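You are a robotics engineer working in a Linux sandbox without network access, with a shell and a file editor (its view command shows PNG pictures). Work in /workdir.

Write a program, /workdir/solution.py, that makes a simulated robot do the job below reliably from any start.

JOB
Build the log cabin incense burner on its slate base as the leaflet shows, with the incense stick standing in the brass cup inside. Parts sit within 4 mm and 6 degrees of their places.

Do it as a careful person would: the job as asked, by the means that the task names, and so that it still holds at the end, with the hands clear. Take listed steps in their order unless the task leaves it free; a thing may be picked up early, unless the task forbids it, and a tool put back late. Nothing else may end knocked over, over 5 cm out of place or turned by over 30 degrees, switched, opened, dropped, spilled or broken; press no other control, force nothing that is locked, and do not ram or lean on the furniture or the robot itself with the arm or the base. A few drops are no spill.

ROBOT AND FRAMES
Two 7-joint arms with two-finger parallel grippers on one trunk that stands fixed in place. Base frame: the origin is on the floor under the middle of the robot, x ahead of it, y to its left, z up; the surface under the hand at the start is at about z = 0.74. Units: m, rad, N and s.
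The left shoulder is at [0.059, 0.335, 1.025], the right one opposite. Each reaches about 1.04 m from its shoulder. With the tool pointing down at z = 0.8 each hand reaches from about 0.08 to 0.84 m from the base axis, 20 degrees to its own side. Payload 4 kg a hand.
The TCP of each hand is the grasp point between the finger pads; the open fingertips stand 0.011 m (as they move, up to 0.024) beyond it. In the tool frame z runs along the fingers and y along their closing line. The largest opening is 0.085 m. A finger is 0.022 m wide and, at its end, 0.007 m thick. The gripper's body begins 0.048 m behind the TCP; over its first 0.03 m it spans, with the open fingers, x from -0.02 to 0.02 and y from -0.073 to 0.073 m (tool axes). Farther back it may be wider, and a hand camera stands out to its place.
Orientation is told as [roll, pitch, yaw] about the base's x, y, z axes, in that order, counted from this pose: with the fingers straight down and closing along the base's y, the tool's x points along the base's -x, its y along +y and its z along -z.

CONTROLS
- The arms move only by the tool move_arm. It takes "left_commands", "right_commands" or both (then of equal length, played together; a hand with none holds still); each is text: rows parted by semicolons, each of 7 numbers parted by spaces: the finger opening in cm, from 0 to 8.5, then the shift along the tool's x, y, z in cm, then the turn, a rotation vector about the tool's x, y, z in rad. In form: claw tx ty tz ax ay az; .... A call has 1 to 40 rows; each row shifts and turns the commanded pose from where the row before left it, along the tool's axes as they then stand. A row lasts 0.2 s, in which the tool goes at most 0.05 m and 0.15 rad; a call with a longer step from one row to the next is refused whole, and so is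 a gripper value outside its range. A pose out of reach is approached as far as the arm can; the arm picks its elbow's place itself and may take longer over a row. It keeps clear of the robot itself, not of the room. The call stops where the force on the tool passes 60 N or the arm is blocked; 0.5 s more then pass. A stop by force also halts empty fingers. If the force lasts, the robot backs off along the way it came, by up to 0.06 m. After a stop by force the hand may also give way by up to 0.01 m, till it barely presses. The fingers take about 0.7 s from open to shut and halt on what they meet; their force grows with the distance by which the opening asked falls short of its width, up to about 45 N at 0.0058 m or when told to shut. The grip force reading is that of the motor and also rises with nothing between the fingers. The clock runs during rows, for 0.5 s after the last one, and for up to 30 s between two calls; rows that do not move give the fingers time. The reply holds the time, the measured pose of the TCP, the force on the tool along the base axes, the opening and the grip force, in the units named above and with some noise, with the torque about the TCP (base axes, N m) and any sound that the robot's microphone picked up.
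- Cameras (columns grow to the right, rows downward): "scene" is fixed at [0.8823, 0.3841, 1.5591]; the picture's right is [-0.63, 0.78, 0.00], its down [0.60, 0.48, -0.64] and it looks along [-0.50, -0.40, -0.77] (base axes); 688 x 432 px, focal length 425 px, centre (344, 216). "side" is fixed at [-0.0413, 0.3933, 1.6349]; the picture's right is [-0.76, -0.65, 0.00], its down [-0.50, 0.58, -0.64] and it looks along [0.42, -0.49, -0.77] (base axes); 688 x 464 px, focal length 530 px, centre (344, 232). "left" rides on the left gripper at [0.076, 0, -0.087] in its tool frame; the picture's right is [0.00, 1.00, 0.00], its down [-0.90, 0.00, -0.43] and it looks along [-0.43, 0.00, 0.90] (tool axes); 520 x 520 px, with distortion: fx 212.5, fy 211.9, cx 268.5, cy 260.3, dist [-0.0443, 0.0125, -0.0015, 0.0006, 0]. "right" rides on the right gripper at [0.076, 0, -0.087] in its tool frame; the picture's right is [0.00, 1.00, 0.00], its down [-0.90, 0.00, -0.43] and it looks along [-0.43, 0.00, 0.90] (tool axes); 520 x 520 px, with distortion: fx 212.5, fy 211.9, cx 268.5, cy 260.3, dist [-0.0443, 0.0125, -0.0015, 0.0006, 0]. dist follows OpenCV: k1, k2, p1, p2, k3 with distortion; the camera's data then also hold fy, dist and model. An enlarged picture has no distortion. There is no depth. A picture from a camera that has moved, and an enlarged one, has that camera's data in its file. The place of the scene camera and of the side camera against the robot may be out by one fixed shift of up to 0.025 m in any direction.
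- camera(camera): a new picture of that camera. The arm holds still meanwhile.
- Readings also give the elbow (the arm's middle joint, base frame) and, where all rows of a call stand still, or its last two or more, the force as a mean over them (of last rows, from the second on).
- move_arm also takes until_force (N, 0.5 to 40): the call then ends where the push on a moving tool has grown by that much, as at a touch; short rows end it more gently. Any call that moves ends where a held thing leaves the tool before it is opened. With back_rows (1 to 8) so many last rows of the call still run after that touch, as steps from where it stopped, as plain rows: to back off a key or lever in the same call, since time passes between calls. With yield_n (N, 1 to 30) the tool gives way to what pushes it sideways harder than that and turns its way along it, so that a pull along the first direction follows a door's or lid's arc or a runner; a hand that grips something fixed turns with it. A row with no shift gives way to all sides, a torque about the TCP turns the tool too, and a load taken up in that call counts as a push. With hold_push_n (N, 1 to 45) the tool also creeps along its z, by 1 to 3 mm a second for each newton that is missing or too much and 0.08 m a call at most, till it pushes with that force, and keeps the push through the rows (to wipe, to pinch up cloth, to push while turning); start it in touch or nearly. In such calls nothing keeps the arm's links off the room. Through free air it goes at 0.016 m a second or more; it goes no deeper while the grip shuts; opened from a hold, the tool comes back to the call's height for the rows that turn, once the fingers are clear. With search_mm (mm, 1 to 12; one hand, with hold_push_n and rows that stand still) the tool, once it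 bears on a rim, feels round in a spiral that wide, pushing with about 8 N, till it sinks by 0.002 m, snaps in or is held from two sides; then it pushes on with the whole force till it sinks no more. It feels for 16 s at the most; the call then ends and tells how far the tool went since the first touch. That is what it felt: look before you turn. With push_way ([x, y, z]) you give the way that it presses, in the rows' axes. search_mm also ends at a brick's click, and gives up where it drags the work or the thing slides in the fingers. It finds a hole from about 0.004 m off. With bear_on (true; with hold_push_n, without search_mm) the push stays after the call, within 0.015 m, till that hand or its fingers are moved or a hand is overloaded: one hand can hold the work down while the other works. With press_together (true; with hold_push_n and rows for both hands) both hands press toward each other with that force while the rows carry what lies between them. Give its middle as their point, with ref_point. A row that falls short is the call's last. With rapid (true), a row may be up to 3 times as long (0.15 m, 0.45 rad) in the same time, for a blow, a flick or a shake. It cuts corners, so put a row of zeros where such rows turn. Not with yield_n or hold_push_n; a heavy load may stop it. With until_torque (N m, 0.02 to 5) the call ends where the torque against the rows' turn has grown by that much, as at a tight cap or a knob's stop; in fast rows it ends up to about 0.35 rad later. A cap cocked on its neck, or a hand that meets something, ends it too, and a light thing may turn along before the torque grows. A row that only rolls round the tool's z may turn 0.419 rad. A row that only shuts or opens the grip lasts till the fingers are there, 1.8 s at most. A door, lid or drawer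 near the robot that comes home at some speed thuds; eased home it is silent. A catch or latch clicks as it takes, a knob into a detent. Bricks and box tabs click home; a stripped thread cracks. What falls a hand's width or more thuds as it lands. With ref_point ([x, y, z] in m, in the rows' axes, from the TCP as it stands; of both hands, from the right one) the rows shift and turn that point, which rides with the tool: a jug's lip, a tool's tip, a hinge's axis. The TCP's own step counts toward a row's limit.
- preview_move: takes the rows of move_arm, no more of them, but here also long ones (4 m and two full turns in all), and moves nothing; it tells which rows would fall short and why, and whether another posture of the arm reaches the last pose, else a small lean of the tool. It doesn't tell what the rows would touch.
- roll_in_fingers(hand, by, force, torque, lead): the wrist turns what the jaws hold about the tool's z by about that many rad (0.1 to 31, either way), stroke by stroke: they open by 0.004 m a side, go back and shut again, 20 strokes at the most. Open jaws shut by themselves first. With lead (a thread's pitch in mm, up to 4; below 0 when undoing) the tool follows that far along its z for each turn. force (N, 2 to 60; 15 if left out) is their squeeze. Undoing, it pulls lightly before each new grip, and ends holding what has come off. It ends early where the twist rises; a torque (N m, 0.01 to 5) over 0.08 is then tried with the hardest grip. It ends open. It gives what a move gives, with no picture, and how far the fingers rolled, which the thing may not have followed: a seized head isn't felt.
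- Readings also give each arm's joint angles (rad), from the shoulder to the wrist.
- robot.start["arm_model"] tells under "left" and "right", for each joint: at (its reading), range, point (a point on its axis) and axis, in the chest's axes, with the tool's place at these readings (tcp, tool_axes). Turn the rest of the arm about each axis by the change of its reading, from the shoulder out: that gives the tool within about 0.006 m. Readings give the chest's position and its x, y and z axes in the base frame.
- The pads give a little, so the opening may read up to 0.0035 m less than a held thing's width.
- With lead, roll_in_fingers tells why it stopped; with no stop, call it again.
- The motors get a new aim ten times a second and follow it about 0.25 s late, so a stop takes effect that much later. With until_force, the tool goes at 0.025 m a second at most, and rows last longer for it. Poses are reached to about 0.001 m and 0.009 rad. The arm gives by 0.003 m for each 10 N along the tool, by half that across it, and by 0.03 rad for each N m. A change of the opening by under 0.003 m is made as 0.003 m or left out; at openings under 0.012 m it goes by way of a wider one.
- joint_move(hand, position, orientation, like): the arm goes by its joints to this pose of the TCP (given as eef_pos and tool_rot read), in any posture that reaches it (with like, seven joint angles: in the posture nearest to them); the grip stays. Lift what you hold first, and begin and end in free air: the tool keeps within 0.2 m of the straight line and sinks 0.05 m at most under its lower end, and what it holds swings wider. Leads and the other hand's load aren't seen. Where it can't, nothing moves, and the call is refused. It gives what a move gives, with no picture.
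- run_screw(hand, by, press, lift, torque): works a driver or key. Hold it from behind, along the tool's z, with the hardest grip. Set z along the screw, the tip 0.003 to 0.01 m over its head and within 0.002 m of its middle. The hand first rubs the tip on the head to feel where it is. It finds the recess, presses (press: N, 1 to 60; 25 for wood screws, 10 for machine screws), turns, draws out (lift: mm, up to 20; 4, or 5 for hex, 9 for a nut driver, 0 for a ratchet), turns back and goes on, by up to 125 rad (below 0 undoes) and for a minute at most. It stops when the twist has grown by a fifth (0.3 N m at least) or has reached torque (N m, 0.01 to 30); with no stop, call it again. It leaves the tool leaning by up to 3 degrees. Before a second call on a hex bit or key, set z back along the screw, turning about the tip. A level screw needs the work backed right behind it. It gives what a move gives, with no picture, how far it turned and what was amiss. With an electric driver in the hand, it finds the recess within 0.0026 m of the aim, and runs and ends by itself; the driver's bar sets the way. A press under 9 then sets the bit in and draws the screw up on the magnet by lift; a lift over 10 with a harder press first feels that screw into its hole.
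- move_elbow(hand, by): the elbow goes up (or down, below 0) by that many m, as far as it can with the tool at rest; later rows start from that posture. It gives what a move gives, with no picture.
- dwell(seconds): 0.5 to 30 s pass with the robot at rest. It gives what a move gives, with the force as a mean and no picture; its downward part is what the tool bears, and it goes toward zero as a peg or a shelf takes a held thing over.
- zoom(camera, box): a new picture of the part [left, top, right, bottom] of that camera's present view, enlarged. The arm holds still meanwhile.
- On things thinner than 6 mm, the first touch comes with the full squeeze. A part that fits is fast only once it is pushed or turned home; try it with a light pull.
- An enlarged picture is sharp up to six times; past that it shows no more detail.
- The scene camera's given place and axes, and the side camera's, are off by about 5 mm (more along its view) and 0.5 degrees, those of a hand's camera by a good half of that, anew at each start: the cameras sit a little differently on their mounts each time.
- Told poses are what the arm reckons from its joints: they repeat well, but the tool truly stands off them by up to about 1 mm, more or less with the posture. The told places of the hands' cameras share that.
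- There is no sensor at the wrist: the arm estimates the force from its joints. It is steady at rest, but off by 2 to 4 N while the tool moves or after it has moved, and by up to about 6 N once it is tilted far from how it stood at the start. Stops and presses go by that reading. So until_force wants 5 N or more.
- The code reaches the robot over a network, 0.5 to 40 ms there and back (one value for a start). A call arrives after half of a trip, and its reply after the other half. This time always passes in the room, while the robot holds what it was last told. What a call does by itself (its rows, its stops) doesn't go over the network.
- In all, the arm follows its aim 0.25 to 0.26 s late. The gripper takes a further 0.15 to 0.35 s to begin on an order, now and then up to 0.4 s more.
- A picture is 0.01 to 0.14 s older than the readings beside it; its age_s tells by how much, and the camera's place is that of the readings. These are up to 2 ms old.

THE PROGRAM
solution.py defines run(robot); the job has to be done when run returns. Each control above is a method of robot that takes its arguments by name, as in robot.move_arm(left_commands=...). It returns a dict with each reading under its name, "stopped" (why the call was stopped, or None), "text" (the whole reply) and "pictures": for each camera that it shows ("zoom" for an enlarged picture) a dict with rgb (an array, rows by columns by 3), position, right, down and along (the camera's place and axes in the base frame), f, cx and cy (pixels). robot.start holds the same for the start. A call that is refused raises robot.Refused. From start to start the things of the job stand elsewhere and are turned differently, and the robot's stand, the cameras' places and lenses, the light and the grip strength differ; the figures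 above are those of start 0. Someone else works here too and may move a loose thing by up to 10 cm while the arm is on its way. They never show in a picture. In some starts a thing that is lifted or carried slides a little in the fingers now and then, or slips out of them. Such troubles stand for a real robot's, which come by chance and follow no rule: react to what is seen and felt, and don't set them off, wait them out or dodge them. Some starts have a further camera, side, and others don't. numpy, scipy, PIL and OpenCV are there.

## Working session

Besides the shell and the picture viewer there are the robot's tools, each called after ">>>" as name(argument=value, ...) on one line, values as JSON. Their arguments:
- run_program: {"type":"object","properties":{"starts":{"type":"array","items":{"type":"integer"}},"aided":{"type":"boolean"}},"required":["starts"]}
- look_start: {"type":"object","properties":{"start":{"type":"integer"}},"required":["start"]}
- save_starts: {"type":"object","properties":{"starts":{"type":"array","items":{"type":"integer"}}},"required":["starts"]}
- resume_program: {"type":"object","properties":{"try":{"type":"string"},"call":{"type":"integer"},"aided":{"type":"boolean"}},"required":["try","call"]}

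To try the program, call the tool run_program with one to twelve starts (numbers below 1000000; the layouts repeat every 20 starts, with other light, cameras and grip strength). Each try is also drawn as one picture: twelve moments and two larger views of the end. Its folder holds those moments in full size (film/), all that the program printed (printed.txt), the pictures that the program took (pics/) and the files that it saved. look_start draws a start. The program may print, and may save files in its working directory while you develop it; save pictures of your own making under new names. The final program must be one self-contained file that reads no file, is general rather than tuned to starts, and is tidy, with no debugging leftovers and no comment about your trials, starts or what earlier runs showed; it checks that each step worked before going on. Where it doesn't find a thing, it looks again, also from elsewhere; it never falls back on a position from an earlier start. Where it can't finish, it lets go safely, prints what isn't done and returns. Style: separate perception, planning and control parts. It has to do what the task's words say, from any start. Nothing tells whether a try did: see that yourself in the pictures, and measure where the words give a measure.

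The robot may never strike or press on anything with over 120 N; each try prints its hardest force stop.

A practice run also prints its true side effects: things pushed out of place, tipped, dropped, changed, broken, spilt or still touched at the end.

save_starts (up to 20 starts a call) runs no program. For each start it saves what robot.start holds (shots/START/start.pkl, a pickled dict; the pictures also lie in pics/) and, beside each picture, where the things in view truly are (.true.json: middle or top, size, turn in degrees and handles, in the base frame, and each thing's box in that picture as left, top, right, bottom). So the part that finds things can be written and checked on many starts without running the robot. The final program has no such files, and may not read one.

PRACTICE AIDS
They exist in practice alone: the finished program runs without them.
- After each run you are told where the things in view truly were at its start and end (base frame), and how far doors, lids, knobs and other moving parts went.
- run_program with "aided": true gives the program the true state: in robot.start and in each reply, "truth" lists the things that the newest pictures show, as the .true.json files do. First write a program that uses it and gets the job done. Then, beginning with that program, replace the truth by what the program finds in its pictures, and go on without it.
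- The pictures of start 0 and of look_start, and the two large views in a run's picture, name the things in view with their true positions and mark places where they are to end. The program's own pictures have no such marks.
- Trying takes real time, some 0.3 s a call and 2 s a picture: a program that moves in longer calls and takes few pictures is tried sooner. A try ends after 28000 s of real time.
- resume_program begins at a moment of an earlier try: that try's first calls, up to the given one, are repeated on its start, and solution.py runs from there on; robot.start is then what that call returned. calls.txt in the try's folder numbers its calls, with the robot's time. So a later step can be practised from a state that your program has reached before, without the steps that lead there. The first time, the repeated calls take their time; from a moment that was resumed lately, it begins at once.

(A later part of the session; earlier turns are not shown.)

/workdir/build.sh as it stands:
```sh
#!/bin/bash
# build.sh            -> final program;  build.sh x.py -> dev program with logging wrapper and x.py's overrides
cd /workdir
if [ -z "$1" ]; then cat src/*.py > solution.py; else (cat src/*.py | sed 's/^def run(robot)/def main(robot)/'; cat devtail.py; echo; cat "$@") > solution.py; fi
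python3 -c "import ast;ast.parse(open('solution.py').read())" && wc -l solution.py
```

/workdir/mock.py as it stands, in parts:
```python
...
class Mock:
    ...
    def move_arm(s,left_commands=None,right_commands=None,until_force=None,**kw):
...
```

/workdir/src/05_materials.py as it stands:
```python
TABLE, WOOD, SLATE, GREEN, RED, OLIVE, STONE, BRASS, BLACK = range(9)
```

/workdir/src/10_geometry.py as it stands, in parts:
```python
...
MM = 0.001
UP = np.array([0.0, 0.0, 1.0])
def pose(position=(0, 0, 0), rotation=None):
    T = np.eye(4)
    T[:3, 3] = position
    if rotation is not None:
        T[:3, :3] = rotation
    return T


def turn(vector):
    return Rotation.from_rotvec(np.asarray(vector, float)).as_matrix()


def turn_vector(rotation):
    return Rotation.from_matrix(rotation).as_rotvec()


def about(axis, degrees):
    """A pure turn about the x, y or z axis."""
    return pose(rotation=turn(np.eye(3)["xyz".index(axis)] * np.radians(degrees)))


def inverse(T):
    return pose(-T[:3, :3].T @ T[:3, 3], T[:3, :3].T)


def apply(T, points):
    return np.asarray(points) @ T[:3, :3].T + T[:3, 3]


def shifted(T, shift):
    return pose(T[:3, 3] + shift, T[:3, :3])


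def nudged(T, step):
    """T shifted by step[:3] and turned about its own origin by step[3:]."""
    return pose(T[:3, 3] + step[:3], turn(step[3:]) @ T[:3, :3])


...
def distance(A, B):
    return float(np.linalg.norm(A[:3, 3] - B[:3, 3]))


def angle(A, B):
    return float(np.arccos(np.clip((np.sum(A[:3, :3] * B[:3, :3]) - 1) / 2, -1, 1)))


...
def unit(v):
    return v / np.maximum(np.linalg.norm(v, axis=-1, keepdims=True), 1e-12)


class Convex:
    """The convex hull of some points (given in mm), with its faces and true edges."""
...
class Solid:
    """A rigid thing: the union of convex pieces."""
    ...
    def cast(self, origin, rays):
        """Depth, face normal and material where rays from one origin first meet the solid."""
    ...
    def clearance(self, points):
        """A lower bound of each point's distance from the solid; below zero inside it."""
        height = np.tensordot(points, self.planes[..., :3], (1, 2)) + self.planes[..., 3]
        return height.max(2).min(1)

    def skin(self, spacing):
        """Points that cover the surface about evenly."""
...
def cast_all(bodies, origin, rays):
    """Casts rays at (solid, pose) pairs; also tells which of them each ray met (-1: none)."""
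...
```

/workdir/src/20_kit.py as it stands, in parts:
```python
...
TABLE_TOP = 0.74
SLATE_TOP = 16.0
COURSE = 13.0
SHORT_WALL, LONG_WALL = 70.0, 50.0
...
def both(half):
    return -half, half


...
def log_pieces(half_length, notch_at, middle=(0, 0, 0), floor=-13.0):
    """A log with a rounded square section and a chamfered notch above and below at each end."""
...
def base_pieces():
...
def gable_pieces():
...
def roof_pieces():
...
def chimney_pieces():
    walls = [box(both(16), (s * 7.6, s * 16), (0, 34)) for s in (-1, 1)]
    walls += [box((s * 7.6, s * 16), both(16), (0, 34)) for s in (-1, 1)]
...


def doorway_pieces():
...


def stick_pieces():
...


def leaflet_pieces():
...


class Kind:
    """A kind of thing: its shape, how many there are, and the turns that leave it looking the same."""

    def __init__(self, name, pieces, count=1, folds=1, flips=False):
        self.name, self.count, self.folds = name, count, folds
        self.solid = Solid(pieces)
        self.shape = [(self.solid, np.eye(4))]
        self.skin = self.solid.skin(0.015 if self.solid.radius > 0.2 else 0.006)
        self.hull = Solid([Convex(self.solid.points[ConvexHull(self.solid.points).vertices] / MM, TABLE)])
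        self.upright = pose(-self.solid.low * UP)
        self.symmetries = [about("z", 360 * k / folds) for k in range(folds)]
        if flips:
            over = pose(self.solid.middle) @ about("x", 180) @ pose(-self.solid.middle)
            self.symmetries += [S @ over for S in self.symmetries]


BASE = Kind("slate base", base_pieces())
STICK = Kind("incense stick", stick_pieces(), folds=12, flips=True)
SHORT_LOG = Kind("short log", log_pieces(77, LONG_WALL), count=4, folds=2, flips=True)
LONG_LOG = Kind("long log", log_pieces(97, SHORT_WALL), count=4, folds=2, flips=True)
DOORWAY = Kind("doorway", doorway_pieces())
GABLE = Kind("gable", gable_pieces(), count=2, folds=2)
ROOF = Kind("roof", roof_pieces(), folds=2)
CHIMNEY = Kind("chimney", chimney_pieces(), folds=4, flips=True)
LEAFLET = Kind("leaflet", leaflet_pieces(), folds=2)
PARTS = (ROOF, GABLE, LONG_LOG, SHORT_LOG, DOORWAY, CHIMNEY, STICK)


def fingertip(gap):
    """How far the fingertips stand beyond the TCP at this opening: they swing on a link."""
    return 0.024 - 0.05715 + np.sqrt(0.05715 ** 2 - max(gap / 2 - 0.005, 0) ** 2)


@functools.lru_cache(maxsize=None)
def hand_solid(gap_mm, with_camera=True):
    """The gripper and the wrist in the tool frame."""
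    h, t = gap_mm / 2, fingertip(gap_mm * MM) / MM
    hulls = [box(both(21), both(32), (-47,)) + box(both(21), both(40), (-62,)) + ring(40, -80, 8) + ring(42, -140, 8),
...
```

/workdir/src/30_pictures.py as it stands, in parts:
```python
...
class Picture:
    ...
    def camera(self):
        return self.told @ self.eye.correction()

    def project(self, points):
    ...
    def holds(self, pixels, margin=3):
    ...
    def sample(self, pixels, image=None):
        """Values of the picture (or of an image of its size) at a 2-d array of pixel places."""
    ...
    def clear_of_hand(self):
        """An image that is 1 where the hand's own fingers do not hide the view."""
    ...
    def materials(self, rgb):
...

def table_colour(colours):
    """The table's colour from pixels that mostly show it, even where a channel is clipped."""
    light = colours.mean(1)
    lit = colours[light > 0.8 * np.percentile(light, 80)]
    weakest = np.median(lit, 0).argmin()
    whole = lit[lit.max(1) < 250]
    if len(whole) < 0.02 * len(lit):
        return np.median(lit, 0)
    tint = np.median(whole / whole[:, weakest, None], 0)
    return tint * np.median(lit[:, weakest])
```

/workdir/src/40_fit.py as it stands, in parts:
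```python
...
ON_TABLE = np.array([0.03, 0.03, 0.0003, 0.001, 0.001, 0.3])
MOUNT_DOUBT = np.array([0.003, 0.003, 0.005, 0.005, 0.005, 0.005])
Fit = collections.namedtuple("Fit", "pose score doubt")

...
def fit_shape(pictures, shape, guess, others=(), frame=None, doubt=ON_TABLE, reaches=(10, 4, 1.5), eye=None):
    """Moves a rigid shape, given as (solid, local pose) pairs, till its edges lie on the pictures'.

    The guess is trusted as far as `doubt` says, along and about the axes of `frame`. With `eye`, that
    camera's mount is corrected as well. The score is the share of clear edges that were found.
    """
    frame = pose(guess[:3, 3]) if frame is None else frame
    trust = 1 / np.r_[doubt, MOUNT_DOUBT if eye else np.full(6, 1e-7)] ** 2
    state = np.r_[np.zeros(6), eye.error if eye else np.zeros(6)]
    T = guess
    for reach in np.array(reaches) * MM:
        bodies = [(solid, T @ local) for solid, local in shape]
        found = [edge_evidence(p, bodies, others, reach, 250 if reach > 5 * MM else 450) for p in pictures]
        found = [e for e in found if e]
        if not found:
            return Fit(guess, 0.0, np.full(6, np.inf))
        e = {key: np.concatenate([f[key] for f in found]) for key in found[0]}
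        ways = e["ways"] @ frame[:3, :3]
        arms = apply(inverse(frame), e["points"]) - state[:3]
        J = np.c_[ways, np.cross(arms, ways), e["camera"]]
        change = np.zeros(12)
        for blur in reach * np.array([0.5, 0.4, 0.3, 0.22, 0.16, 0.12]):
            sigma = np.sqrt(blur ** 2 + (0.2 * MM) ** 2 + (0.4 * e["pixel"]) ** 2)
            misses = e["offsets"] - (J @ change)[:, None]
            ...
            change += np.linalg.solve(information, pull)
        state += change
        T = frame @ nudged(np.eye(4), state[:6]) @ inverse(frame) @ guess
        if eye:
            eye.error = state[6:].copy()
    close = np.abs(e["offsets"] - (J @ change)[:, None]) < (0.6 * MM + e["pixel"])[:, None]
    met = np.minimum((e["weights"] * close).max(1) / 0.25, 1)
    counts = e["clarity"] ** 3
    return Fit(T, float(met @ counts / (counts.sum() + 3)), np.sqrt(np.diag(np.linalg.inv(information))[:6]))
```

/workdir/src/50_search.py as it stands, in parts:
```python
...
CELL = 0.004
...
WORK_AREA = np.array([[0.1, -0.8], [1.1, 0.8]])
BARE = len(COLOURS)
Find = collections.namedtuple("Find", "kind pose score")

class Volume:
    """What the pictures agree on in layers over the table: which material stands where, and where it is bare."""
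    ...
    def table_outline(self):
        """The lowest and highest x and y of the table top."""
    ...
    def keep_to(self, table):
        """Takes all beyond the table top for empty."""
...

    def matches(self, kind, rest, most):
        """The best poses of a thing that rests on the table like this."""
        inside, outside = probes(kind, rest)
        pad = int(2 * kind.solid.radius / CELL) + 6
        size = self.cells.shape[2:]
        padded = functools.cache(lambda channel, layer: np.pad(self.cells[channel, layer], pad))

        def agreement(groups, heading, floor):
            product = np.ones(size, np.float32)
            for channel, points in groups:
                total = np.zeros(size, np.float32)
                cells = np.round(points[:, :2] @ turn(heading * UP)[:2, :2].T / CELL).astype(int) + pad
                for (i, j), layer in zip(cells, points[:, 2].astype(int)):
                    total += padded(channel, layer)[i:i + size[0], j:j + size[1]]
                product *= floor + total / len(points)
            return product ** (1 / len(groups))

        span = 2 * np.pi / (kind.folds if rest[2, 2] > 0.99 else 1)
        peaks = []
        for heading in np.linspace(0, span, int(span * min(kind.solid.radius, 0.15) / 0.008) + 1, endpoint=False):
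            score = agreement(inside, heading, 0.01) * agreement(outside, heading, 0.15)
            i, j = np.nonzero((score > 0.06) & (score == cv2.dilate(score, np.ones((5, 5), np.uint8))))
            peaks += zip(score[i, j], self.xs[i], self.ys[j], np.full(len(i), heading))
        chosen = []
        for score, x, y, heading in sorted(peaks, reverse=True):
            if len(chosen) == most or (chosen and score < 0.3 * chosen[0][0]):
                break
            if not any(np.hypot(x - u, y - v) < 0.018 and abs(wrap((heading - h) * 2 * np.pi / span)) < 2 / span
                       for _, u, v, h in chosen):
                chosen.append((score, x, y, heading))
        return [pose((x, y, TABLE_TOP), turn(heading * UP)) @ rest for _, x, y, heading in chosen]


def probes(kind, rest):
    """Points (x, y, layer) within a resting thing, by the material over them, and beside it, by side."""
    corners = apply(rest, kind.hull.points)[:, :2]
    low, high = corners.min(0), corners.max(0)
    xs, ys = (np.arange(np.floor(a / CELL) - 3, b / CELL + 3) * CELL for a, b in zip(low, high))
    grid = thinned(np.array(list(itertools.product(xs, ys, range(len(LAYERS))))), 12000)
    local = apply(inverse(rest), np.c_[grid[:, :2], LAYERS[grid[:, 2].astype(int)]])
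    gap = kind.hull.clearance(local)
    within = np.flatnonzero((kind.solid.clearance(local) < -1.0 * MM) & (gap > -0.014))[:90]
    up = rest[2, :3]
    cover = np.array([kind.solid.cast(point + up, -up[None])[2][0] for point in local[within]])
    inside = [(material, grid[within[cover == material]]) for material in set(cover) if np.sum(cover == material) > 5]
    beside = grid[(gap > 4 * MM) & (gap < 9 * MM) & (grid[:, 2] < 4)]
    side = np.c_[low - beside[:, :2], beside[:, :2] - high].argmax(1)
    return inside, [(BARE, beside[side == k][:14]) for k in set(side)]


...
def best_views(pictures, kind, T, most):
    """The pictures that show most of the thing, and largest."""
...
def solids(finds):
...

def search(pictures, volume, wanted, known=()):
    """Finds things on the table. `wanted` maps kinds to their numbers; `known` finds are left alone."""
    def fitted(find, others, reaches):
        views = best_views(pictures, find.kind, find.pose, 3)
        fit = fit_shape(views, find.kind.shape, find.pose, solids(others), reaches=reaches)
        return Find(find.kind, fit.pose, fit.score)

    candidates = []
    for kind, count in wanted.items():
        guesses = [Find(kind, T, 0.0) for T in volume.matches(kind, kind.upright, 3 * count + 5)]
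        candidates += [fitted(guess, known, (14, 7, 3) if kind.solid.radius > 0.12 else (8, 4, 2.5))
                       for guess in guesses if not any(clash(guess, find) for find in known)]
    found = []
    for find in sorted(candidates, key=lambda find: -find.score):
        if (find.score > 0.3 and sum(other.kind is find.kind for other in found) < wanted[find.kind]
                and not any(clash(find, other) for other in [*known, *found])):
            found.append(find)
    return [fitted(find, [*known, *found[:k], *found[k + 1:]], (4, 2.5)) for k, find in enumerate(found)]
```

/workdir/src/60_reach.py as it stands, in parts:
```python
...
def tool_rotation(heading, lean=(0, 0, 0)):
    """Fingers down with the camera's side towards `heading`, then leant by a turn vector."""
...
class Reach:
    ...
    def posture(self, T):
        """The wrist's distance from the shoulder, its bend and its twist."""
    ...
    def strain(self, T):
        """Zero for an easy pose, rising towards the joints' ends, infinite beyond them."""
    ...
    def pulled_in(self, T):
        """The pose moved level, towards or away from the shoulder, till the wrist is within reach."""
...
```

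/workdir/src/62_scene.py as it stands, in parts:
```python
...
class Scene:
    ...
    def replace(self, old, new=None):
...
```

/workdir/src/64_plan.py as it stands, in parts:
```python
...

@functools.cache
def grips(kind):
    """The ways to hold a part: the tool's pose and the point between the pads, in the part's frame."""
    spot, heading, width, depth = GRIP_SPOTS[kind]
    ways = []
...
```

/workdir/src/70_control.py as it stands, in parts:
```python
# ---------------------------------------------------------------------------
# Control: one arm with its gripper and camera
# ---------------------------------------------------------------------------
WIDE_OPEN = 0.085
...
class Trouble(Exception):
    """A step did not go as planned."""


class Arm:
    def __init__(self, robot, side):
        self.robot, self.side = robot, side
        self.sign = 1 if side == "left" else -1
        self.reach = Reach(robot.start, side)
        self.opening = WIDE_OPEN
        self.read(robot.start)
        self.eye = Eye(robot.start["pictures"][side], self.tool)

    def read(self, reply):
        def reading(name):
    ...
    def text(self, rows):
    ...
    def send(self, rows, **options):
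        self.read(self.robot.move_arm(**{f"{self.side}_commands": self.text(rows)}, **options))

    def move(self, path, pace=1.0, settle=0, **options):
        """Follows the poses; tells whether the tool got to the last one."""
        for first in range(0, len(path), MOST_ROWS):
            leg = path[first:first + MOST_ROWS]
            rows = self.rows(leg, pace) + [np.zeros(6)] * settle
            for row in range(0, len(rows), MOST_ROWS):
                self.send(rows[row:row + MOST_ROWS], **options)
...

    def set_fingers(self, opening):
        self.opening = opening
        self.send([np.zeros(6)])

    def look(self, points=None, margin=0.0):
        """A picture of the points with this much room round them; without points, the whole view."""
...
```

View /workdir/m1.png

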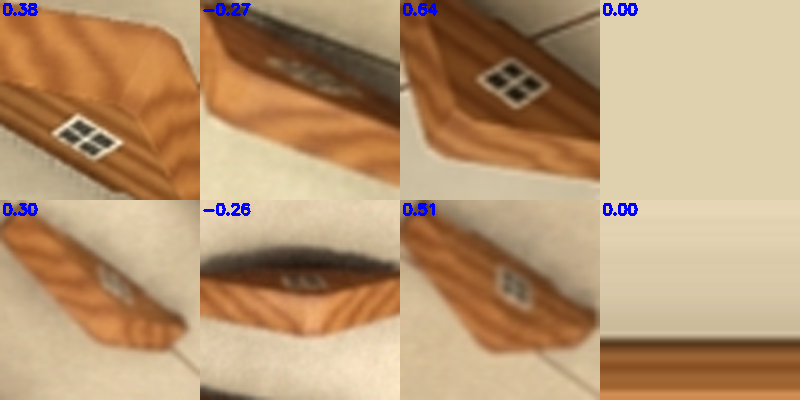

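```bash
cd /workdir && cp -r src src_v1 && python3 - <<'E'
import re
def sub(f,a,b):
    s=open(f).read(); assert s.count(a)==1,(f,a,s.count(a)); open(f,'w').write(s.replace(a,b))
# --- kit
s=open('src/20_kit.py').read()
a=s.index('class Kind:'); b=s.index('def fingertip')
s=s[:a]+'''class Kind:
    """A kind of thing: its shape, how many there are, the turns that leave it looking the same, and
    the ways in which it can rest on the table (upright first, then toppled by these turns)."""

    def __init__(self, name, pieces, count=1, folds=1, flips=False, toppled=()):
        self.name, self.count, self.folds = name, count, folds
        self.solid = Solid(pieces)
        self.shape = [(self.solid, np.eye(4))]
        self.skin = self.solid.skin(0.015 if self.solid.radius > 0.2 else 0.006)
        self.hull = Solid([Convex(self.solid.points[ConvexHull(self.solid.points).vertices] / MM, TABLE)])
        turns = [np.eye(4), *(about(*way) for way in toppled)]
        self.rests = [shifted(T, -apply(T, self.hull.points)[:, 2].min() * UP) for T in turns]
        self.symmetries = [about("z", 360 * k / folds) for k in range(folds)]
        if flips:
            over = pose(self.solid.middle) @ about("x", 180) @ pose(-self.solid.middle)
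            self.symmetries += [S @ over for S in self.symmetries]

    def mismatch(self, A, B):
        """How far any point of the thing has to move to get from one pose to the other."""
        points = apply(B, self.hull.points)
        return min(np.linalg.norm(apply(A @ S, self.hull.points) - points, axis=1).max() for S in self.symmetries)


BASE = Kind("slate base", base_pieces())
STICK = Kind("incense stick", stick_pieces(), folds=20, flips=True, toppled=[("x", 90)])
SHORT_LOG = Kind("short log", log_pieces(77, LONG_WALL), count=4, folds=2, flips=True, toppled=[("x", 90)])
LONG_LOG = Kind("long log", log_pieces(97, SHORT_WALL), count=4, folds=2, flips=True, toppled=[("x", 90)])
DOORWAY = Kind("doorway", doorway_pieces(), toppled=[("x", -90), ("x", 118), ("y", 90), ("y", -90)])
GABLE = Kind("gable", gable_pieces(), count=2, folds=2, toppled=[("x", 90), ("y", 145)])
ROOF = Kind("roof", roof_pieces(), folds=2, toppled=[("x", 133)])
CHIMNEY = Kind("chimney", chimney_pieces(), folds=4, flips=True, toppled=[("x", 90)])
LEAFLET = Kind("leaflet", leaflet_pieces(), folds=2)
PARTS = (ROOF, GABLE, LONG_LOG, SHORT_LOG, DOORWAY, CHIMNEY, STICK)
LOGS = (SHORT_LOG, LONG_LOG)


'''+s[b:]
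open('src/20_kit.py','w').write(s)
# --- fit
sub('src/40_fit.py','"pose score doubt")','"pose score seen doubt")')
sub('src/40_fit.py','return Fit(guess, 0.0, np.full(6, np.inf))','return Fit(guess, 0.0, 0.0, np.full(6, np.inf))')
sub('src/40_fit.py','''    return Fit(T, float(met @ counts / (counts.sum() + 3)), np.sqrt(np.diag(np.linalg.inv(information))[:6]))''',
'''    spread = np.sqrt(np.diag(np.linalg.inv(information))[:6])
    return Fit(T, float(met @ counts / (counts.sum() + 3)), float(counts.sum()), spread)''')
sub('src/40_fit.py','''camera's mount is corrected as well. The score is the share of clear edges that were found.''',
'''camera's mount is corrected as well. `seen` counts the points on clear edges that the pictures
    should show, and the score is the share of them that were found.''')
# --- search
sub('src/50_search.py','''Find = collections.namedtuple("Find", "kind pose score")''','''Find = collections.namedtuple("Find", "kind pose score rest", defaults=[1.0, 0])''')
sub('src/50_search.py','''    def matches(self, kind, rest, most):
        """The best poses of a thing that rests on the table like this."""
        inside, outside = probes(kind, rest)''','''    def erase(self, find):
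        """Takes the place of a thing that has been found for empty."""
        flat = np.stack(np.meshgrid(self.xs, self.ys, indexing="ij"), -1)
        near = np.linalg.norm(flat - find.pose[:2, 3], axis=2) < find.kind.solid.radius + 0.02
        foot = np.c_[flat[near], np.full(near.sum(), TABLE_TOP + 0.01)]
        near[near] = find.kind.hull.clearance(apply(inverse(find.pose), foot)) < 0.006
        self.cells[:BARE, :, near] = 0
        self.cells[BARE][:, near] = 0.7

    def matches(self, kind, most):
        """The best poses of a thing that stands upright on the table."""
        inside, outside = probes(kind)''')
sub('src/50_search.py','span = 2 * np.pi / (kind.folds if rest[2, 2] > 0.99 else 1)','span = 2 * np.pi / kind.folds')
sub('src/50_search.py','turn(heading * UP)) @ rest for','turn(heading * UP)) @ kind.rests[0] for')
sub('src/50_search.py','''def probes(kind, rest):
    """Points (x, y, layer) within a resting thing, by the material over them, and beside it, by side."""
    corners = apply(rest, kind.hull.points)[:, :2]
    low, high = corners.min(0), corners.max(0)''','''@functools.cache
def probes(kind):
    """Points (x, y, layer) within an upright thing, by the material over them, and beside it, by side."""
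    low, high = kind.solid.low[:2], kind.solid.high[:2]''')
sub('src/50_search.py','local = apply(inverse(rest), np.c_','local = apply(inverse(kind.rests[0]), np.c_')
sub('src/50_search.py','''    up = rest[2, :3]
    cover = np.array([kind.solid.cast(point + up, -up[None])''','''    cover = np.array([kind.solid.cast(point + UP, -UP[None])''')
s=open('src/50_search.py').read()
s=s[:s.index('def search(')]+'''def search(pictures, volume, kinds, known=()):
    """Finds all things of these kinds that stand upright on the table, besides the known ones."""
    def fitted(find, others, reaches):
        views = best_views(pictures, find.kind, find.pose, 3)
        fit = fit_shape(views, find.kind.shape, find.pose, solids(others), reaches=reaches)
        return Find(find.kind, fit.pose, fit.score)

    def wanted(kind):
        return kind.count - sum(find.kind is kind for find in [*known, *found])

    found = []
    for least in (0.75, 0.6, 0.4):
        others = [*known, *found]
        for find in others:
            volume.erase(find)
        guesses = [Find(kind, T) for kind in kinds if wanted(kind) for T in volume.matches(kind, 3 * wanted(kind) + 5)]
        candidates = [fitted(guess, others, (14, 7, 3) if guess.kind.solid.radius > 0.12 else (8, 4, 2.5))
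                      for guess in guesses if not any(clash(guess, find) for find in others)]
        for find in sorted(candidates, key=lambda find: -find.score):
            if find.score > least and wanted(find.kind) and not any(clash(find, other) for other in [*known, *found]):
                found.append(find)
    return [fitted(find, [*known, *found[:k], *found[k + 1:]], (4, 2.5)) for k, find in enumerate(found)]
'''
open('src/50_search.py','w').write(s)
E
cat > src/52_strays.py <<'E'


# ---------------------------------------------------------------------------
# Perception: parts that have fallen and may lie anyhow
# ---------------------------------------------------------------------------

ANYHOW = np.array([0.02, 0.02, 0.01, 0.25, 0.25, 0.3])
STRAY_HEIGHT = 0.18


def surprise(picture, kind, known, table):
    """Two images: how much each pixel speaks for one more thing of this kind, and how far the known things are."""
    height, width = picture.rgb.shape[:2]
    coarse = np.stack(np.meshgrid(np.arange(1.5, width, 3), np.arange(1.5, height, 3)), -1)
    origin, rays = picture.camera[:3, 3], picture.rays(coarse.reshape(-1, 2))
    depth, _, material, which = cast_all(solids(known), origin, rays)
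    ground = origin[:2] + rays[:, :2] * (TABLE_TOP - origin[2]) / np.minimum(rays[:, 2:], -1e-3)
    floor = (which < 0) & ((ground < table[0] + 0.006) | (ground > table[1] - 0.006)).any(1)

    def image(values):
        small = values.reshape(coarse.shape[:2]).astype(np.float32)
        return cv2.resize(small, None, fx=3, fy=3, interpolation=cv2.INTER_NEAREST)[:height, :width]

    expected = cv2.dilate(image(floor | np.isin(material, kind.solid.materials)), np.ones((4, 4)))
    odds = picture.materials(cv2.GaussianBlur(picture.rgb, (0, 0), 0.7))
    shows = odds[np.unique(kind.solid.materials)].sum(0)
    return shows * (1 - expected) - 1.5 * (odds.sum(0) - shows), image(np.minimum(depth, 9))


class Clues:
    """How well each spot over a part of the table agrees with one more thing of a kind being there."""

    def __init__(self, pictures, kind, known, table, area):
        self.kind = kind
        self.corner = np.r_[area[0], TABLE_TOP]
        axes = [np.arange(*ends, CELL) for ends in zip(self.corner, np.r_[area[1], TABLE_TOP + STRAY_HEIGHT])]
        grid = np.stack(np.meshgrid(*axes, indexing="ij"), -1).reshape(len(axes[0]), -1, 3)
        total, views = np.full(grid.shape[:2], -0.3), np.full(grid.shape[:2], 0.6)
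        for picture in pictures:
            worth, depth = surprise(picture, kind, known, table)
            pixels = picture.project(grid)
            in_front = np.linalg.norm(grid - picture.camera[:3, 3], axis=2) < picture.sample(pixels, depth) + CELL
            seen = picture.holds(pixels) * in_front * picture.sample(pixels, picture.clear_of_hand())
            total += seen * picture.sample(pixels, worth)
            views += seen
        self.worth = (total / views).reshape([len(axis) for axis in axes])
        self.random = np.random.default_rng(0)
        points = self.random.uniform(kind.solid.low, kind.solid.high, (6000, 3))
        self.probes = points[kind.solid.clearance(points) < -0.5 * MM][:90] - kind.solid.middle

    def scores(self, middles, rotations):
        cells = (middles[:, None] + self.probes @ rotations.transpose(0, 2, 1) - self.corner) / CELL
        return ndimage.map_coordinates(self.worth, cells.transpose(2, 0, 1), order=1, cval=-1.5).mean(1)

    def guesses(self, rest, tilt, most):
        """The likeliest poses that are tilted from this rest by about `tilt` at most."""
        hot = np.argwhere(self.worth > max(0.15, 0.35 * self.worth.max())) * CELL + self.corner
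        if not len(hot):
            return []
        random, count = self.random, 4000
        rotations = (turn(random.uniform(-tilt, tilt, (count, 3)) * [1, 1, 0])
                     @ turn(random.uniform(-np.pi, np.pi, (count, 1)) * UP) @ rest[:3, :3])
        middles = random.choice(hot, count) - np.einsum("nij,nj->ni", rotations, random.choice(self.probes, count))
        best = np.argsort(-self.scores(middles, rotations))[:70]
        middles, rotations = middles[best], rotations[best]
        scores = self.scores(middles, rotations)
        for size in np.geomspace(0.008, 0.0012, 120):
            steps = random.normal(0, size, (len(best), 6)) * (random.random((len(best), 6)) < 0.5)
            turns = steps[:, 3:] / self.kind.solid.radius * [tilt > 0, tilt > 0, 1]
            moved, turned = middles + steps[:, :3], turn(turns) @ rotations
            new = self.scores(moved, turned)
            better = new > scores
            middles[better], rotations[better], scores[better] = moved[better], turned[better], new[better]
        chosen = []
        for k in np.argsort(-scores):
            if len(chosen) == most or scores[k] < max(0.5 * scores.max(), 0.0):
                break
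            T = pose(middles[k], rotations[k]) @ pose(-self.kind.solid.middle)
            if all(self.kind.mismatch(T, other) > 0.006 for other in chosen):
                chosen.append(T)
        return chosen


def settled(kind, T, score):
    """A find at this pose; one that all but rests on the table is set right on it."""
    middle = apply(T, kind.solid.middle)
    for (number, rest), S in itertools.product(enumerate(kind.rests), kind.symmetries):
        R = (T @ S @ inverse(rest))[:3, :3]
        if R[2, 2] > 0.95:
            level = pose(rotation=turn(np.arctan2(R[1, 0] - R[0, 1], R[0, 0] + R[1, 1]) * UP)) @ rest
            level = shifted(level, np.r_[(middle - apply(level, kind.solid.middle))[:2], TABLE_TOP])
            if kind.mismatch(level, T) < 0.0035:
                return Find(kind, level, score, number)
    return Find(kind, T, score, None)


def refit(pictures, kind, T, known, reaches=(9, 4, 2)):
    """Fits a part from this pose on, free to move and turn in all ways."""
    frame = pose(apply(T, kind.solid.middle))
    return fit_shape(best_views(pictures, kind, T, 4), kind.shape, T, solids(known), frame, ANYHOW, reaches)


def search_stray(pictures, kind, known, table, area):
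    """The best find of one more part of this kind, however it lies, or None."""
    def ranked(poses, reaches):
        fits = [refit(pictures, kind, T, known, reaches) for T in poses]
        fits = [fit for fit in fits if not any(clash(Find(kind, fit.pose), find) for find in known)]
        return sorted(fits, key=lambda fit: -fit.score)

    clues = Clues(pictures, kind, known, table, area)
    guesses = [T for rest in kind.rests for tilt in (0.0, 0.9) for T in clues.guesses(rest, tilt, 5)]
    best = ranked([fit.pose for fit in ranked(guesses, (9, 4, 2.5))[:6]], (5, 2.5, 1.5))
    return settled(kind, best[0].pose, best[0].score) if best else None
E
cat mock.py
```

```text
"""python3 mock.py LAYOUT [events]  - runs solution.py against a kinematic stand-in (dev only)."""
import sys,os,pickle,glob,json,time
os.makedirs('/workdir/mockrun',exist_ok=True); os.chdir('/workdir/mockrun')
exec(open('/workdir/solution.py').read())
TN={'slate base':BASE,'incense stick':STICK,'short notched log':SHORT_LOG,'long notched log':LONG_LOG,'cabin gable':GABLE,'cabin doorway':DOORWAY,'cabin roof':ROOF,'stone chimney':CHIMNEY,'log cabin leaflet':LEAFLET}
PAINT=np.array([[0,0,0],[-.75,.35,-.2],[-.5,-.085,.155],[-.8,-.46,-.14],[-.8,.77,0],[-.8,.03,-.42],[-.1,.01,.06],[-.4,.2,-.95],[-2.1,.02,0]])
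class Mock:
    class Refused(Exception): pass
    def __init__(s,i,hook=None):
        s.start=pickle.load(open(f'/workdir/shots/{i}/start.pkl','rb')); seen={}
        for f in sorted(glob.glob(f'/workdir/shots/{i}/pics/*.true.json')):
            for t in json.load(open(f))['things']: seen[(t['name'],tuple(t['centre']))]=t
        s.things=[[TN[t['name']],pose(t['centre'])@about('z',t['yaw'])@pose(-TN[t['name']].solid.middle)] for t in seen.values() if t['name'] in TN]
        for t in s.things: t[1][2,3]=0.74-t[0].solid.low[2]
        s.base=[t for t in s.things if t[0] is BASE][0]
        if not any(t[0] is LEAFLET for t in s.things): s.things.append([LEAFLET,pose((s.base[1][0,3]+.29,0,.74))@about('z',-90)])
        s.x0=min(apply(t[1],t[0].hull.points)[:,0].min() for t in s.things)-0.01
        s.a={k:Arm(s,k) for k in('left','right')}; s.held={k:None for k in s.a}; s.t=0; s.rng=np.random.default_rng(i); s.hook=hook; s.grasps=0; s.since=0
        s.err={k:nudged(np.eye(4),s.rng.normal(0,1,6)*[.002,.002,.003,.003,.003,.003]) for k in s.a}
    def reply(s,stopped=None):
        r=dict(stopped=stopped,text='',time_s=s.t,pictures={})
        for k,a in s.a.items():
            r.update({k+'_eef_pos':a.tool[:3,3].tolist(),k+'_tool_rot':Rotation.from_matrix(a.tool[:3,:3]@FINGERS_DOWN).as_euler('xyz').tolist(),k+'_finger_gap':a.gap,k+'_grasp_force':40. if s.held[k] else 0.,k+'_ft_force':[0,0,0],k+'_wrist_torque':[0,0,0],k+'_joint angles':[0]*6+[a.twist*a.reach.twist_sign]})
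        return r
    def settle(s,th):
        k,T=th
        for step in STEPS:
            for g in step:
                for S in k.symmetries:
                    Q=s.base[1]@g.place@S
                    if g.kind is k and distance(Q@pose(k.solid.middle),T@pose(k.solid.middle))<0.004 and (angle(Q,T)<0.06 or (k is STICK and abs(T[2,2])>.99)):
                        print('placed %s err %.1f %.1f'%(k.name,distance(Q@pose(k.solid.middle),T@pose(k.solid.middle))*1000,np.degrees(angle(Q,T)))); th[1]=Q; return
        faces=k.hull.pieces[0].planes[:,:3] if k not in(SHORT_LOG,LONG_LOG) else np.array([[0,1,0],[0,-1,0],[0,0,1],[0,0,-1.]])
        n=T[:3,:3]@faces[np.argmin(faces@T[2,:3])]; ax=np.cross(n,-UP); c=apply(T,k.solid.middle)
        R=turn(unit(ax)*np.arctan2(np.linalg.norm(ax),-n[2]))@T[:3,:3]; T=pose(c-R@k.solid.middle,R); th[1]=shifted(T,-lowest(k.solid,T)*UP); print('let go of',k.name,np.round(c,3),'up',np.round(R[2],2))
    def move_arm(s,left_commands=None,right_commands=None,until_force=None,**kw):
        side='left' if left_commands else 'right'; a=s.a[side]; rows=np.array([r.split() for r in (left_commands or right_commands).split(';')],float); assert len(rows)<=40
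        for r in rows:
            assert np.linalg.norm(r[1:4])<=5.0 and np.linalg.norm(r[4:])<=0.15 and 0<=r[0]<=8.5,r
            T=a.tool@pose(r[1:4]/100,turn(r[4:])); span,bend,tw=a.reach.posture(T); tw=a.twist+wrap(tw-a.twist); s.t+=0.2
            if span>0.733 or span<0.25 or abs(tw)>3.4: print('OUT OF REACH',side,span,tw); break
            a.tool,a.twist=T,tw; h=s.held[side]
            if h: h[0][1]=T@h[1]
            if h and r[0]/100>a.gap+0.001: s.held[side]=None; s.settle(h[0])
            if not s.held[side]:
                old,a.gap=a.gap,r[0]/100
                for th in s.things if a.gap<old else []:
                    p=apply(inverse(T)@th[1],th[0].skin); p=p[(np.abs(p[:,0])<.011)&(np.abs(p[:,1])<old/2+.002)&(p[:,2]<.022)&(p[:,2]>-.012)]
                    if len(p) and np.ptp(p[:,1])>a.gap:
                        a.gap=np.ptp(p[:,1]); H=shifted(inverse(T)@th[1],[0,-(p[:,1].max()+p[:,1].min())/2,0]); k=np.abs(H[1,:3]).argmax(); n=H[:3,k]*np.sign(H[1,k])
                        if th[0] is not STICK: H=pose((0,0,.015))@pose(rotation=turn(np.cross(n,[0,1,0])))@pose((0,0,-.015))@H
                        s.held[side]=[th,H]; s.grasps+=1; s.since=0; break
            s.since+=1; hand=hand_solid(round(a.gap*1000))
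            for th in s.things:
                if not(s.held[side] and th is s.held[side][0]) and distance(th[1],T)<.4:
                    cloud=apply(th[1],th[0].skin)
                    if room(hand,T,cloud)<-.0015: print('HAND HITS',th[0].name,'t',round(s.t,1))
                    if s.held[side] and room(s.held[side][0][0].solid,s.held[side][0][1],cloud)<-.003 and not until_force and np.any(r[1:]): print('LOAD HITS',th[0].name,'t',round(s.t,1))
            if s.hook and s.hook(s,side): s.t+=.5; return s.reply('the held thing left the tool')
        s.t+=0.5; return s.reply()
    def dwell(s,seconds): s.t+=seconds; return s.reply()
    def zoom(s,camera,box):
        a=s.a[camera]; told=a.tool@a.eye.mount; C=told@s.err[camera]; z=520/(box[2]-box[0]); f=212.5*z; c=(np.array([268.5,260.3])-box[:2])*z; assert min(box)>=0 and max(box)<=520,box
        N=260; u,v=np.meshgrid((np.arange(N)+.5)*520/N,(np.arange(N)+.5)*520/N); rays=unit(np.c_[(u.ravel()-c[0])/f,(v.ravel()-c[1])/f,np.ones(N*N)])@C[:3,:3].T
        d,n,m,w=cast_all([(t[0].solid,t[1]) for t in s.things]+[(hand_solid(round(a.gap*1000),False),a.tool)],C[:3,3],rays)
        X=C[:3,3]+rays*((0.74-C[2,3])/np.minimum(rays[:,2],-1e-3))[:,None]; m[(w<0)&((X[:,0]<s.x0)|(X[:,0]>s.x0+.72)|(np.abs(X[:,1])>.66))]=WOOD
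        l,r,b=PAINT[m].T; l=l+np.where(w<0,0,0.3*(n@[.3,.4,.86]-.86))
        rgb=(np.exp(np.c_[r,0*r,b]+(l-(r+b)/3)[:,None])*np.array([206,192,166])-6).reshape(N,N,3).astype(np.float32)
        rgb=cv2.GaussianBlur(cv2.resize(rgb,(520,520)),(0,0),.8)+s.rng.normal(0,1.2,(520,520,3))
        return dict(stopped=None,text='',pictures={'zoom':dict(rgb=rgb.clip(0,255).astype(np.uint8),position=told[:3,3],right=told[:3,0],down=told[:3,1],along=told[:3,2],f=f,cx=c[0],cy=c[1])})
if __name__=='__main__':
    hook=None
    if len(sys.argv)>2: exec(open('/workdir/mock_events.py').read()); hook=eval(sys.argv[2])
    run(Mock(int(sys.argv[1]),hook))
```

```bash
cd /workdir && cat > src/62_scene.py <<'E'


# ---------------------------------------------------------------------------
# Planning: the leaflet's steps and the state of the table
# ---------------------------------------------------------------------------

SEATED = 0.0035


class Slot:
    """A part's place on the base, and the offset from which it is let down (mm, degrees)."""

    def __init__(self, kind, x, y, z, turned=0, entry=(0, 0, 20)):
        self.kind = kind
        self.place = pose(np.array([x, y, z]) * MM) @ about("z", turned)
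        self.entry = np.array(entry) * MM


def course(number):
    height = SLATE_TOP + number * COURSE
    if number % 2:
        return [Slot(SHORT_LOG, x, 0, height, 90) for x in both(SHORT_WALL)]
    return [Slot(LONG_LOG, 0, y, height) for y in both(LONG_WALL)]


STEPS = [[Slot(STICK, 0, 0, 18.5, entry=(0, 0, 15))],
         course(1), course(2), course(3), course(4),
         [Slot(DOORWAY, 0, -80.7, SLATE_TOP, entry=(0, -3, 12))],
         [Slot(GABLE, x, 0, SLATE_TOP + 4 * COURSE, 90) for x in both(SHORT_WALL)],
         [Slot(ROOF, 0, 0, 76.0, entry=(0, 0, 22))],
         [Slot(CHIMNEY, 0, 0, 76.0 + 78)]]
SLOTS = [slot for step in STEPS for slot in step]


class Scene:
    """What is believed to stand where."""

    def __init__(self):
        self.table = WORK_AREA
        self.base = None
        self.built = []
        self.loose = []

    def cabin(self):
        """The base and what is built on it, as one rigid shape."""
        return BASE.shape + [(slot.kind.solid, slot.place) for slot in self.built]

    def finds(self, without=()):
        cabin = [] if self.base is None else [Find(BASE, self.base)]
        cabin += [Find(slot.kind, self.base @ slot.place) for slot in self.built]
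        return cabin + [find for find in self.loose if not any(find is other for other in without)]

    def cloud(self, without=()):
        return np.vstack([np.empty((0, 3))] + [apply(find.pose, find.kind.skin) for find in self.finds(without)])

    def add(self, find):
        """Notes a find: as built if it sits in a slot, else as loose."""
        for slot in SLOTS:
            if slot.kind is find.kind and find.kind.mismatch(self.base @ slot.place, find.pose) < SEATED:
                return self.built.append(slot) if slot not in self.built else None
        return self.loose.append(find)

    def remove(self, find):
        self.loose = [other for other in self.loose if other is not find]

    def missing(self):
        """The kinds of which a part is not accounted for."""
        kinds = [thing.kind for thing in self.built + self.loose]
        return [kind for kind in PARTS if kinds.count(kind) < kind.count]

    def open_slots(self):
        """The empty slots of the first step that is not done."""
        steps = ([slot for slot in step if slot not in self.built] for step in STEPS)
        return next((step for step in steps if step), [])

    def exposed(self):
        """The built parts that nothing holds down or hides."""
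        def covered(slot):
            roofed = any(other.kind is ROOF for other in self.built) and slot.kind in (STICK, GABLE, *LOGS)
            return roofed or slot.kind in LOGS and any(
                other.kind in (GABLE, *LOGS) and other.place[2, 3] > slot.place[2, 3] + 0.005 for other in self.built)
        return [slot for slot in self.built if not covered(slot)]

    def in_the_way(self):
        """The loose parts that lie on the base or lean on the cabin, the highest first."""
        def over_base(find):
            flat = apply(inverse(self.base) @ find.pose, find.kind.skin)[:, :2]
            return ((flat > BASE.solid.low[:2]) & (flat < BASE.solid.high[:2])).all(1).any()
        strays = [find for find in self.loose if find.rest is None and over_base(find)]
        return sorted(strays, key=lambda find: -apply(find.pose, find.kind.solid.middle)[2])
E
cat > src/64_grips.py <<'E'


# ---------------------------------------------------------------------------
# Planning: ways to hold a part, and the room that the hand needs
# ---------------------------------------------------------------------------

# For an upright part: where the pads take it (mm), their turn from closing along y, the width
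# there, and how far below that point the fingers may reach.
GRIP_SPOTS = {STICK: ((0, 0, 22), 0, 14, 9), SHORT_LOG: ((0, 0, 0), 0, 26, 8.5), LONG_LOG: ((0, 0, 0), 0, 26, 8.5),
              DOORWAY: ((0, 4, 46), 90, 37.8, 12), GABLE: ((0, 0, 40), 0, 26, 13), ROOF: ((0, 0, 68), 0, 32, 10),
              CHIMNEY: ((0, 0, 20), 0, 32, 12)}
LEANS = (0, 12, -12, 24, -24, 36)
SIDE_LEANS = (0, 5, -5, 10, -10, 16, -16)

# For a part that lies anyhow: where it can be pinched (mm), along which of its axes, and the width there.
PINCHES = {STICK: [((0, 0, 21), "y", 14), ((0, 0, 15), "z", 30)],
           SHORT_LOG: [((x, 0, 0), axis, 26) for x in (0, 22, 68) for axis in "yz"],
           LONG_LOG: [((x, 0, 0), axis, 26) for x in (0, 22, 42, 88) for axis in "yz"],
           DOORWAY: [((0, 10.8, 40), "x", 37.8), ((0, 0, 8), "x", 44), ((0, 10.8, 40), "y", 8.1), ((0, 0, 8), "y", 30)],
           GABLE: [((0, 0, 40), "y", 26), ((0, 0, 14), "y", 26), ((48, 0, 20), "y", 26), ((0, 0, 31.5), "z", 63)],
           ROOF: [((0, 0, 68), "y", 32), ((0, 0, 84), "x", 14)],
           CHIMNEY: [((0, 0, 17), "y", 32), ((0, 0, 17), "z", 34)]}
# Where on the pad the pinch falls (mm from its middle line and from its tip), and what that costs.
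PAD_SPOTS = ((0, 8.5, 0.0), (0, 4.5, 0.8), (7.5, 3.2, 1.5), (-7.5, 3.2, 1.5))
RELEASE_ROOM = 0.008

Load = collections.namedtuple("Load", "kind held width")
Grip = collections.namedtuple("Grip", "load take slack cost")


def clear_of_part(kind, tool, width):
    return hand_solid(round(width + 8)).clearance(apply(inverse(tool), kind.skin)).min() > 1.5 * MM


@functools.cache
def upright_grips(kind):
    """Grips from the part's top. `take` is the tool's pose in the part's frame before the fingers shut;
    where the tool leans sideways, they need more slack and the part aligns itself as they shut."""
    spot, heading, width, depth = GRIP_SPOTS[kind]
    side_leans = np.radians(SIDE_LEANS if kind in (GABLE, *LOGS) else (0,))
    grips = []
    for flip, lean in itertools.product((0, 180) if kind.folds == 1 else (0,), np.radians(LEANS)):
        pads = pose(np.array(spot) * MM, tool_rotation(np.radians(heading + flip)) @ turn((0, lean, 0)))
        behind = pose((0, 0, (depth - 11 * abs(np.sin(lean))) / np.cos(lean) * MM - fingertip(width * MM)))
        if clear_of_part(kind, pads @ behind, width):
            load = Load(kind, inverse(pads @ behind), width * MM)
            for S, side in itertools.product(kind.symmetries, side_leans):
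                cost = (lean / (0.3 if lean > 0 else 0.16)) ** 2 + (side / 0.08) ** 2
                take = S @ pads @ pose(rotation=turn((side, 0, 0))) @ behind
                grips.append(Grip(load, take, (0.05 if kind is GABLE else 0.01) * abs(side), cost))
    return grips


@functools.cache
def any_grips(kind):
    """Grips from all round the part."""
    grips = []
    closing = {"x": about("z", 90), "y": np.eye(4), "z": about("x", 90)}
    for (spot, axis, width), flip, degrees, (aside, beyond, cost) in itertools.product(
            PINCHES[kind], (0, 180), range(0, 360, 10), PAD_SPOTS):
        pads = pose(np.array(spot) * MM) @ closing[axis] @ about("y", degrees) @ about("z", flip)
        tool = pads @ pose((aside * MM, 0, beyond * MM - fingertip(width * MM)))
        if clear_of_part(kind, tool, width):
            load = Load(kind, inverse(tool), width * MM)
            lever = abs(spot[0]) / 50
            grips += [Grip(load, S @ tool, 0.0, cost + lever) for S in kind.symmetries]
    return grips


def room(solid, T, cloud, enough=0.03):
    """How far a solid at this pose stays from the points, up to what is enough."""
    points = apply(inverse(T), cloud)
    near = ((points > solid.low - enough) & (points < solid.high + enough)).all(1)
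    return float(solid.clearance(points[near]).min(initial=enough))


def lowest(solid, T):
    """How high over the table the solid's lowest point is."""
    return (T[..., 2, :3] @ solid.points.T).min(-1) + T[..., 2, 3] - TABLE_TOP


def backed(T, rise):
    """The tool drawn back from a grip by this height, with the fingers staying in their planes."""
    way = UP - T[:3, 1] * T[2, 1]
    return shifted(T, rise * way / max(way[2], 0.5))


def crowding(T, opening, cloud):
    """What it costs that the hand comes near to things at this pose and on its way there."""
    hand = hand_solid(round(opening / MM))
    gap = 0.007 if lowest(hand, T) > 2 * MM else 0.0
    for rise in (0, 0.02, 0.045):
        if gap > 0.8 * MM:
            gap = min(gap, room(hand, backed(T, rise), cloud, 0.007))
    return 6 * (1 - gap / 0.007) ** 2 if gap > 0.8 * MM else np.inf
E
rm src/64_plan.py
cat > src/66_plan.py <<'E'


# ---------------------------------------------------------------------------
# Planning: where to take a part and where to put it
# ---------------------------------------------------------------------------

STEEP_ENOUGH = -0.6
Pick = collections.namedtuple("Pick", "arm part grip opening cost")
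Seat = collections.namedtuple("Seat", "slot place cost")


def pose_costs(arm, poses):
    """How awkward a stack of tool poses is for the arm; those where it came to grief before cost more."""
    raised = poses.copy()
    raised[:, 2, 3] += 0.025
    across = np.maximum(-arm.sign * poses[:, 1, 3] - 0.1, 0)
    cost = np.maximum(arm.reach.strain(poses), arm.reach.strain(raised)) + (across / 0.2) ** 2
    cost += 0.15 * np.abs(arm.reach.posture(poses)[2] - arm.twist)
    for T in arm.setbacks:
        cost += 2 * (np.abs(poses - T) < [0.15, 0.15, 0.15, 0.02]).all((1, 2))
    return np.where(poses[:, 2, 2] < STEEP_ENOUGH, cost, np.inf)


def cheapest(costs, surcharge):
    """The index and total of the option that costs least with its surcharge, which is slow to reckon."""
    best, least = None, np.inf
    for k in np.argsort(costs):
        if costs[k] >= least:
            break
        total = costs[k] + surcharge(k, least - costs[k])
        if total < least:
            best, least = k, total
    return best, least


def plan_pick(scene, arms, parts, grips, onward):
    """The easiest way to take one of the parts, or None. `onward(arm, load)` prices what follows."""
    takes = np.array([grip.take for grip in grips])
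    options = list(itertools.product(arms, parts, grips))
    costs = []
    for arm, part in itertools.product(arms, parts):
        poses = part.pose @ takes
        leaning = 0 if part.rest == 0 else (1 + poses[:, 2, 2]) * 4
        costs.append(pose_costs(arm, poses) + [grip.cost for grip in grips] + leaning + 0.6 * arm.parked)
    clouds = {id(part): scene.cloud([part]) for part in parts}
    further, openings = {}, {}

    def surcharge(k, budget):
        arm, part, grip = options[k]
        key = arm, id(grip.load)
        if key not in further:
            further[key] = onward(arm, grip.load)
        if further[key] >= budget:
            return np.inf
        choices = [(grip.load.width + grip.slack + spare, penalty) for spare, penalty in ((0.014, 0.0), (0.008, 0.4))]
        cost, openings[k] = min((penalty + crowding(part.pose @ grip.take, opening, clouds[id(part)]), opening)
                                for opening, penalty in choices)
        return further[key] + cost

    best, cost = cheapest(np.concatenate(costs), surcharge)
    return None if best is None else Pick(*options[best], openings[best], cost)


def plan_seat(scene, arm, load, slots, cloud):
    """The easiest way to put the load into one of the slots; its cost is infinite if there is none."""
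    options = [(slot, slot.place @ S) for slot in slots for S in load.kind.symmetries]
    poses = scene.base @ np.array([place for _, place in options]) @ inverse(load.held)
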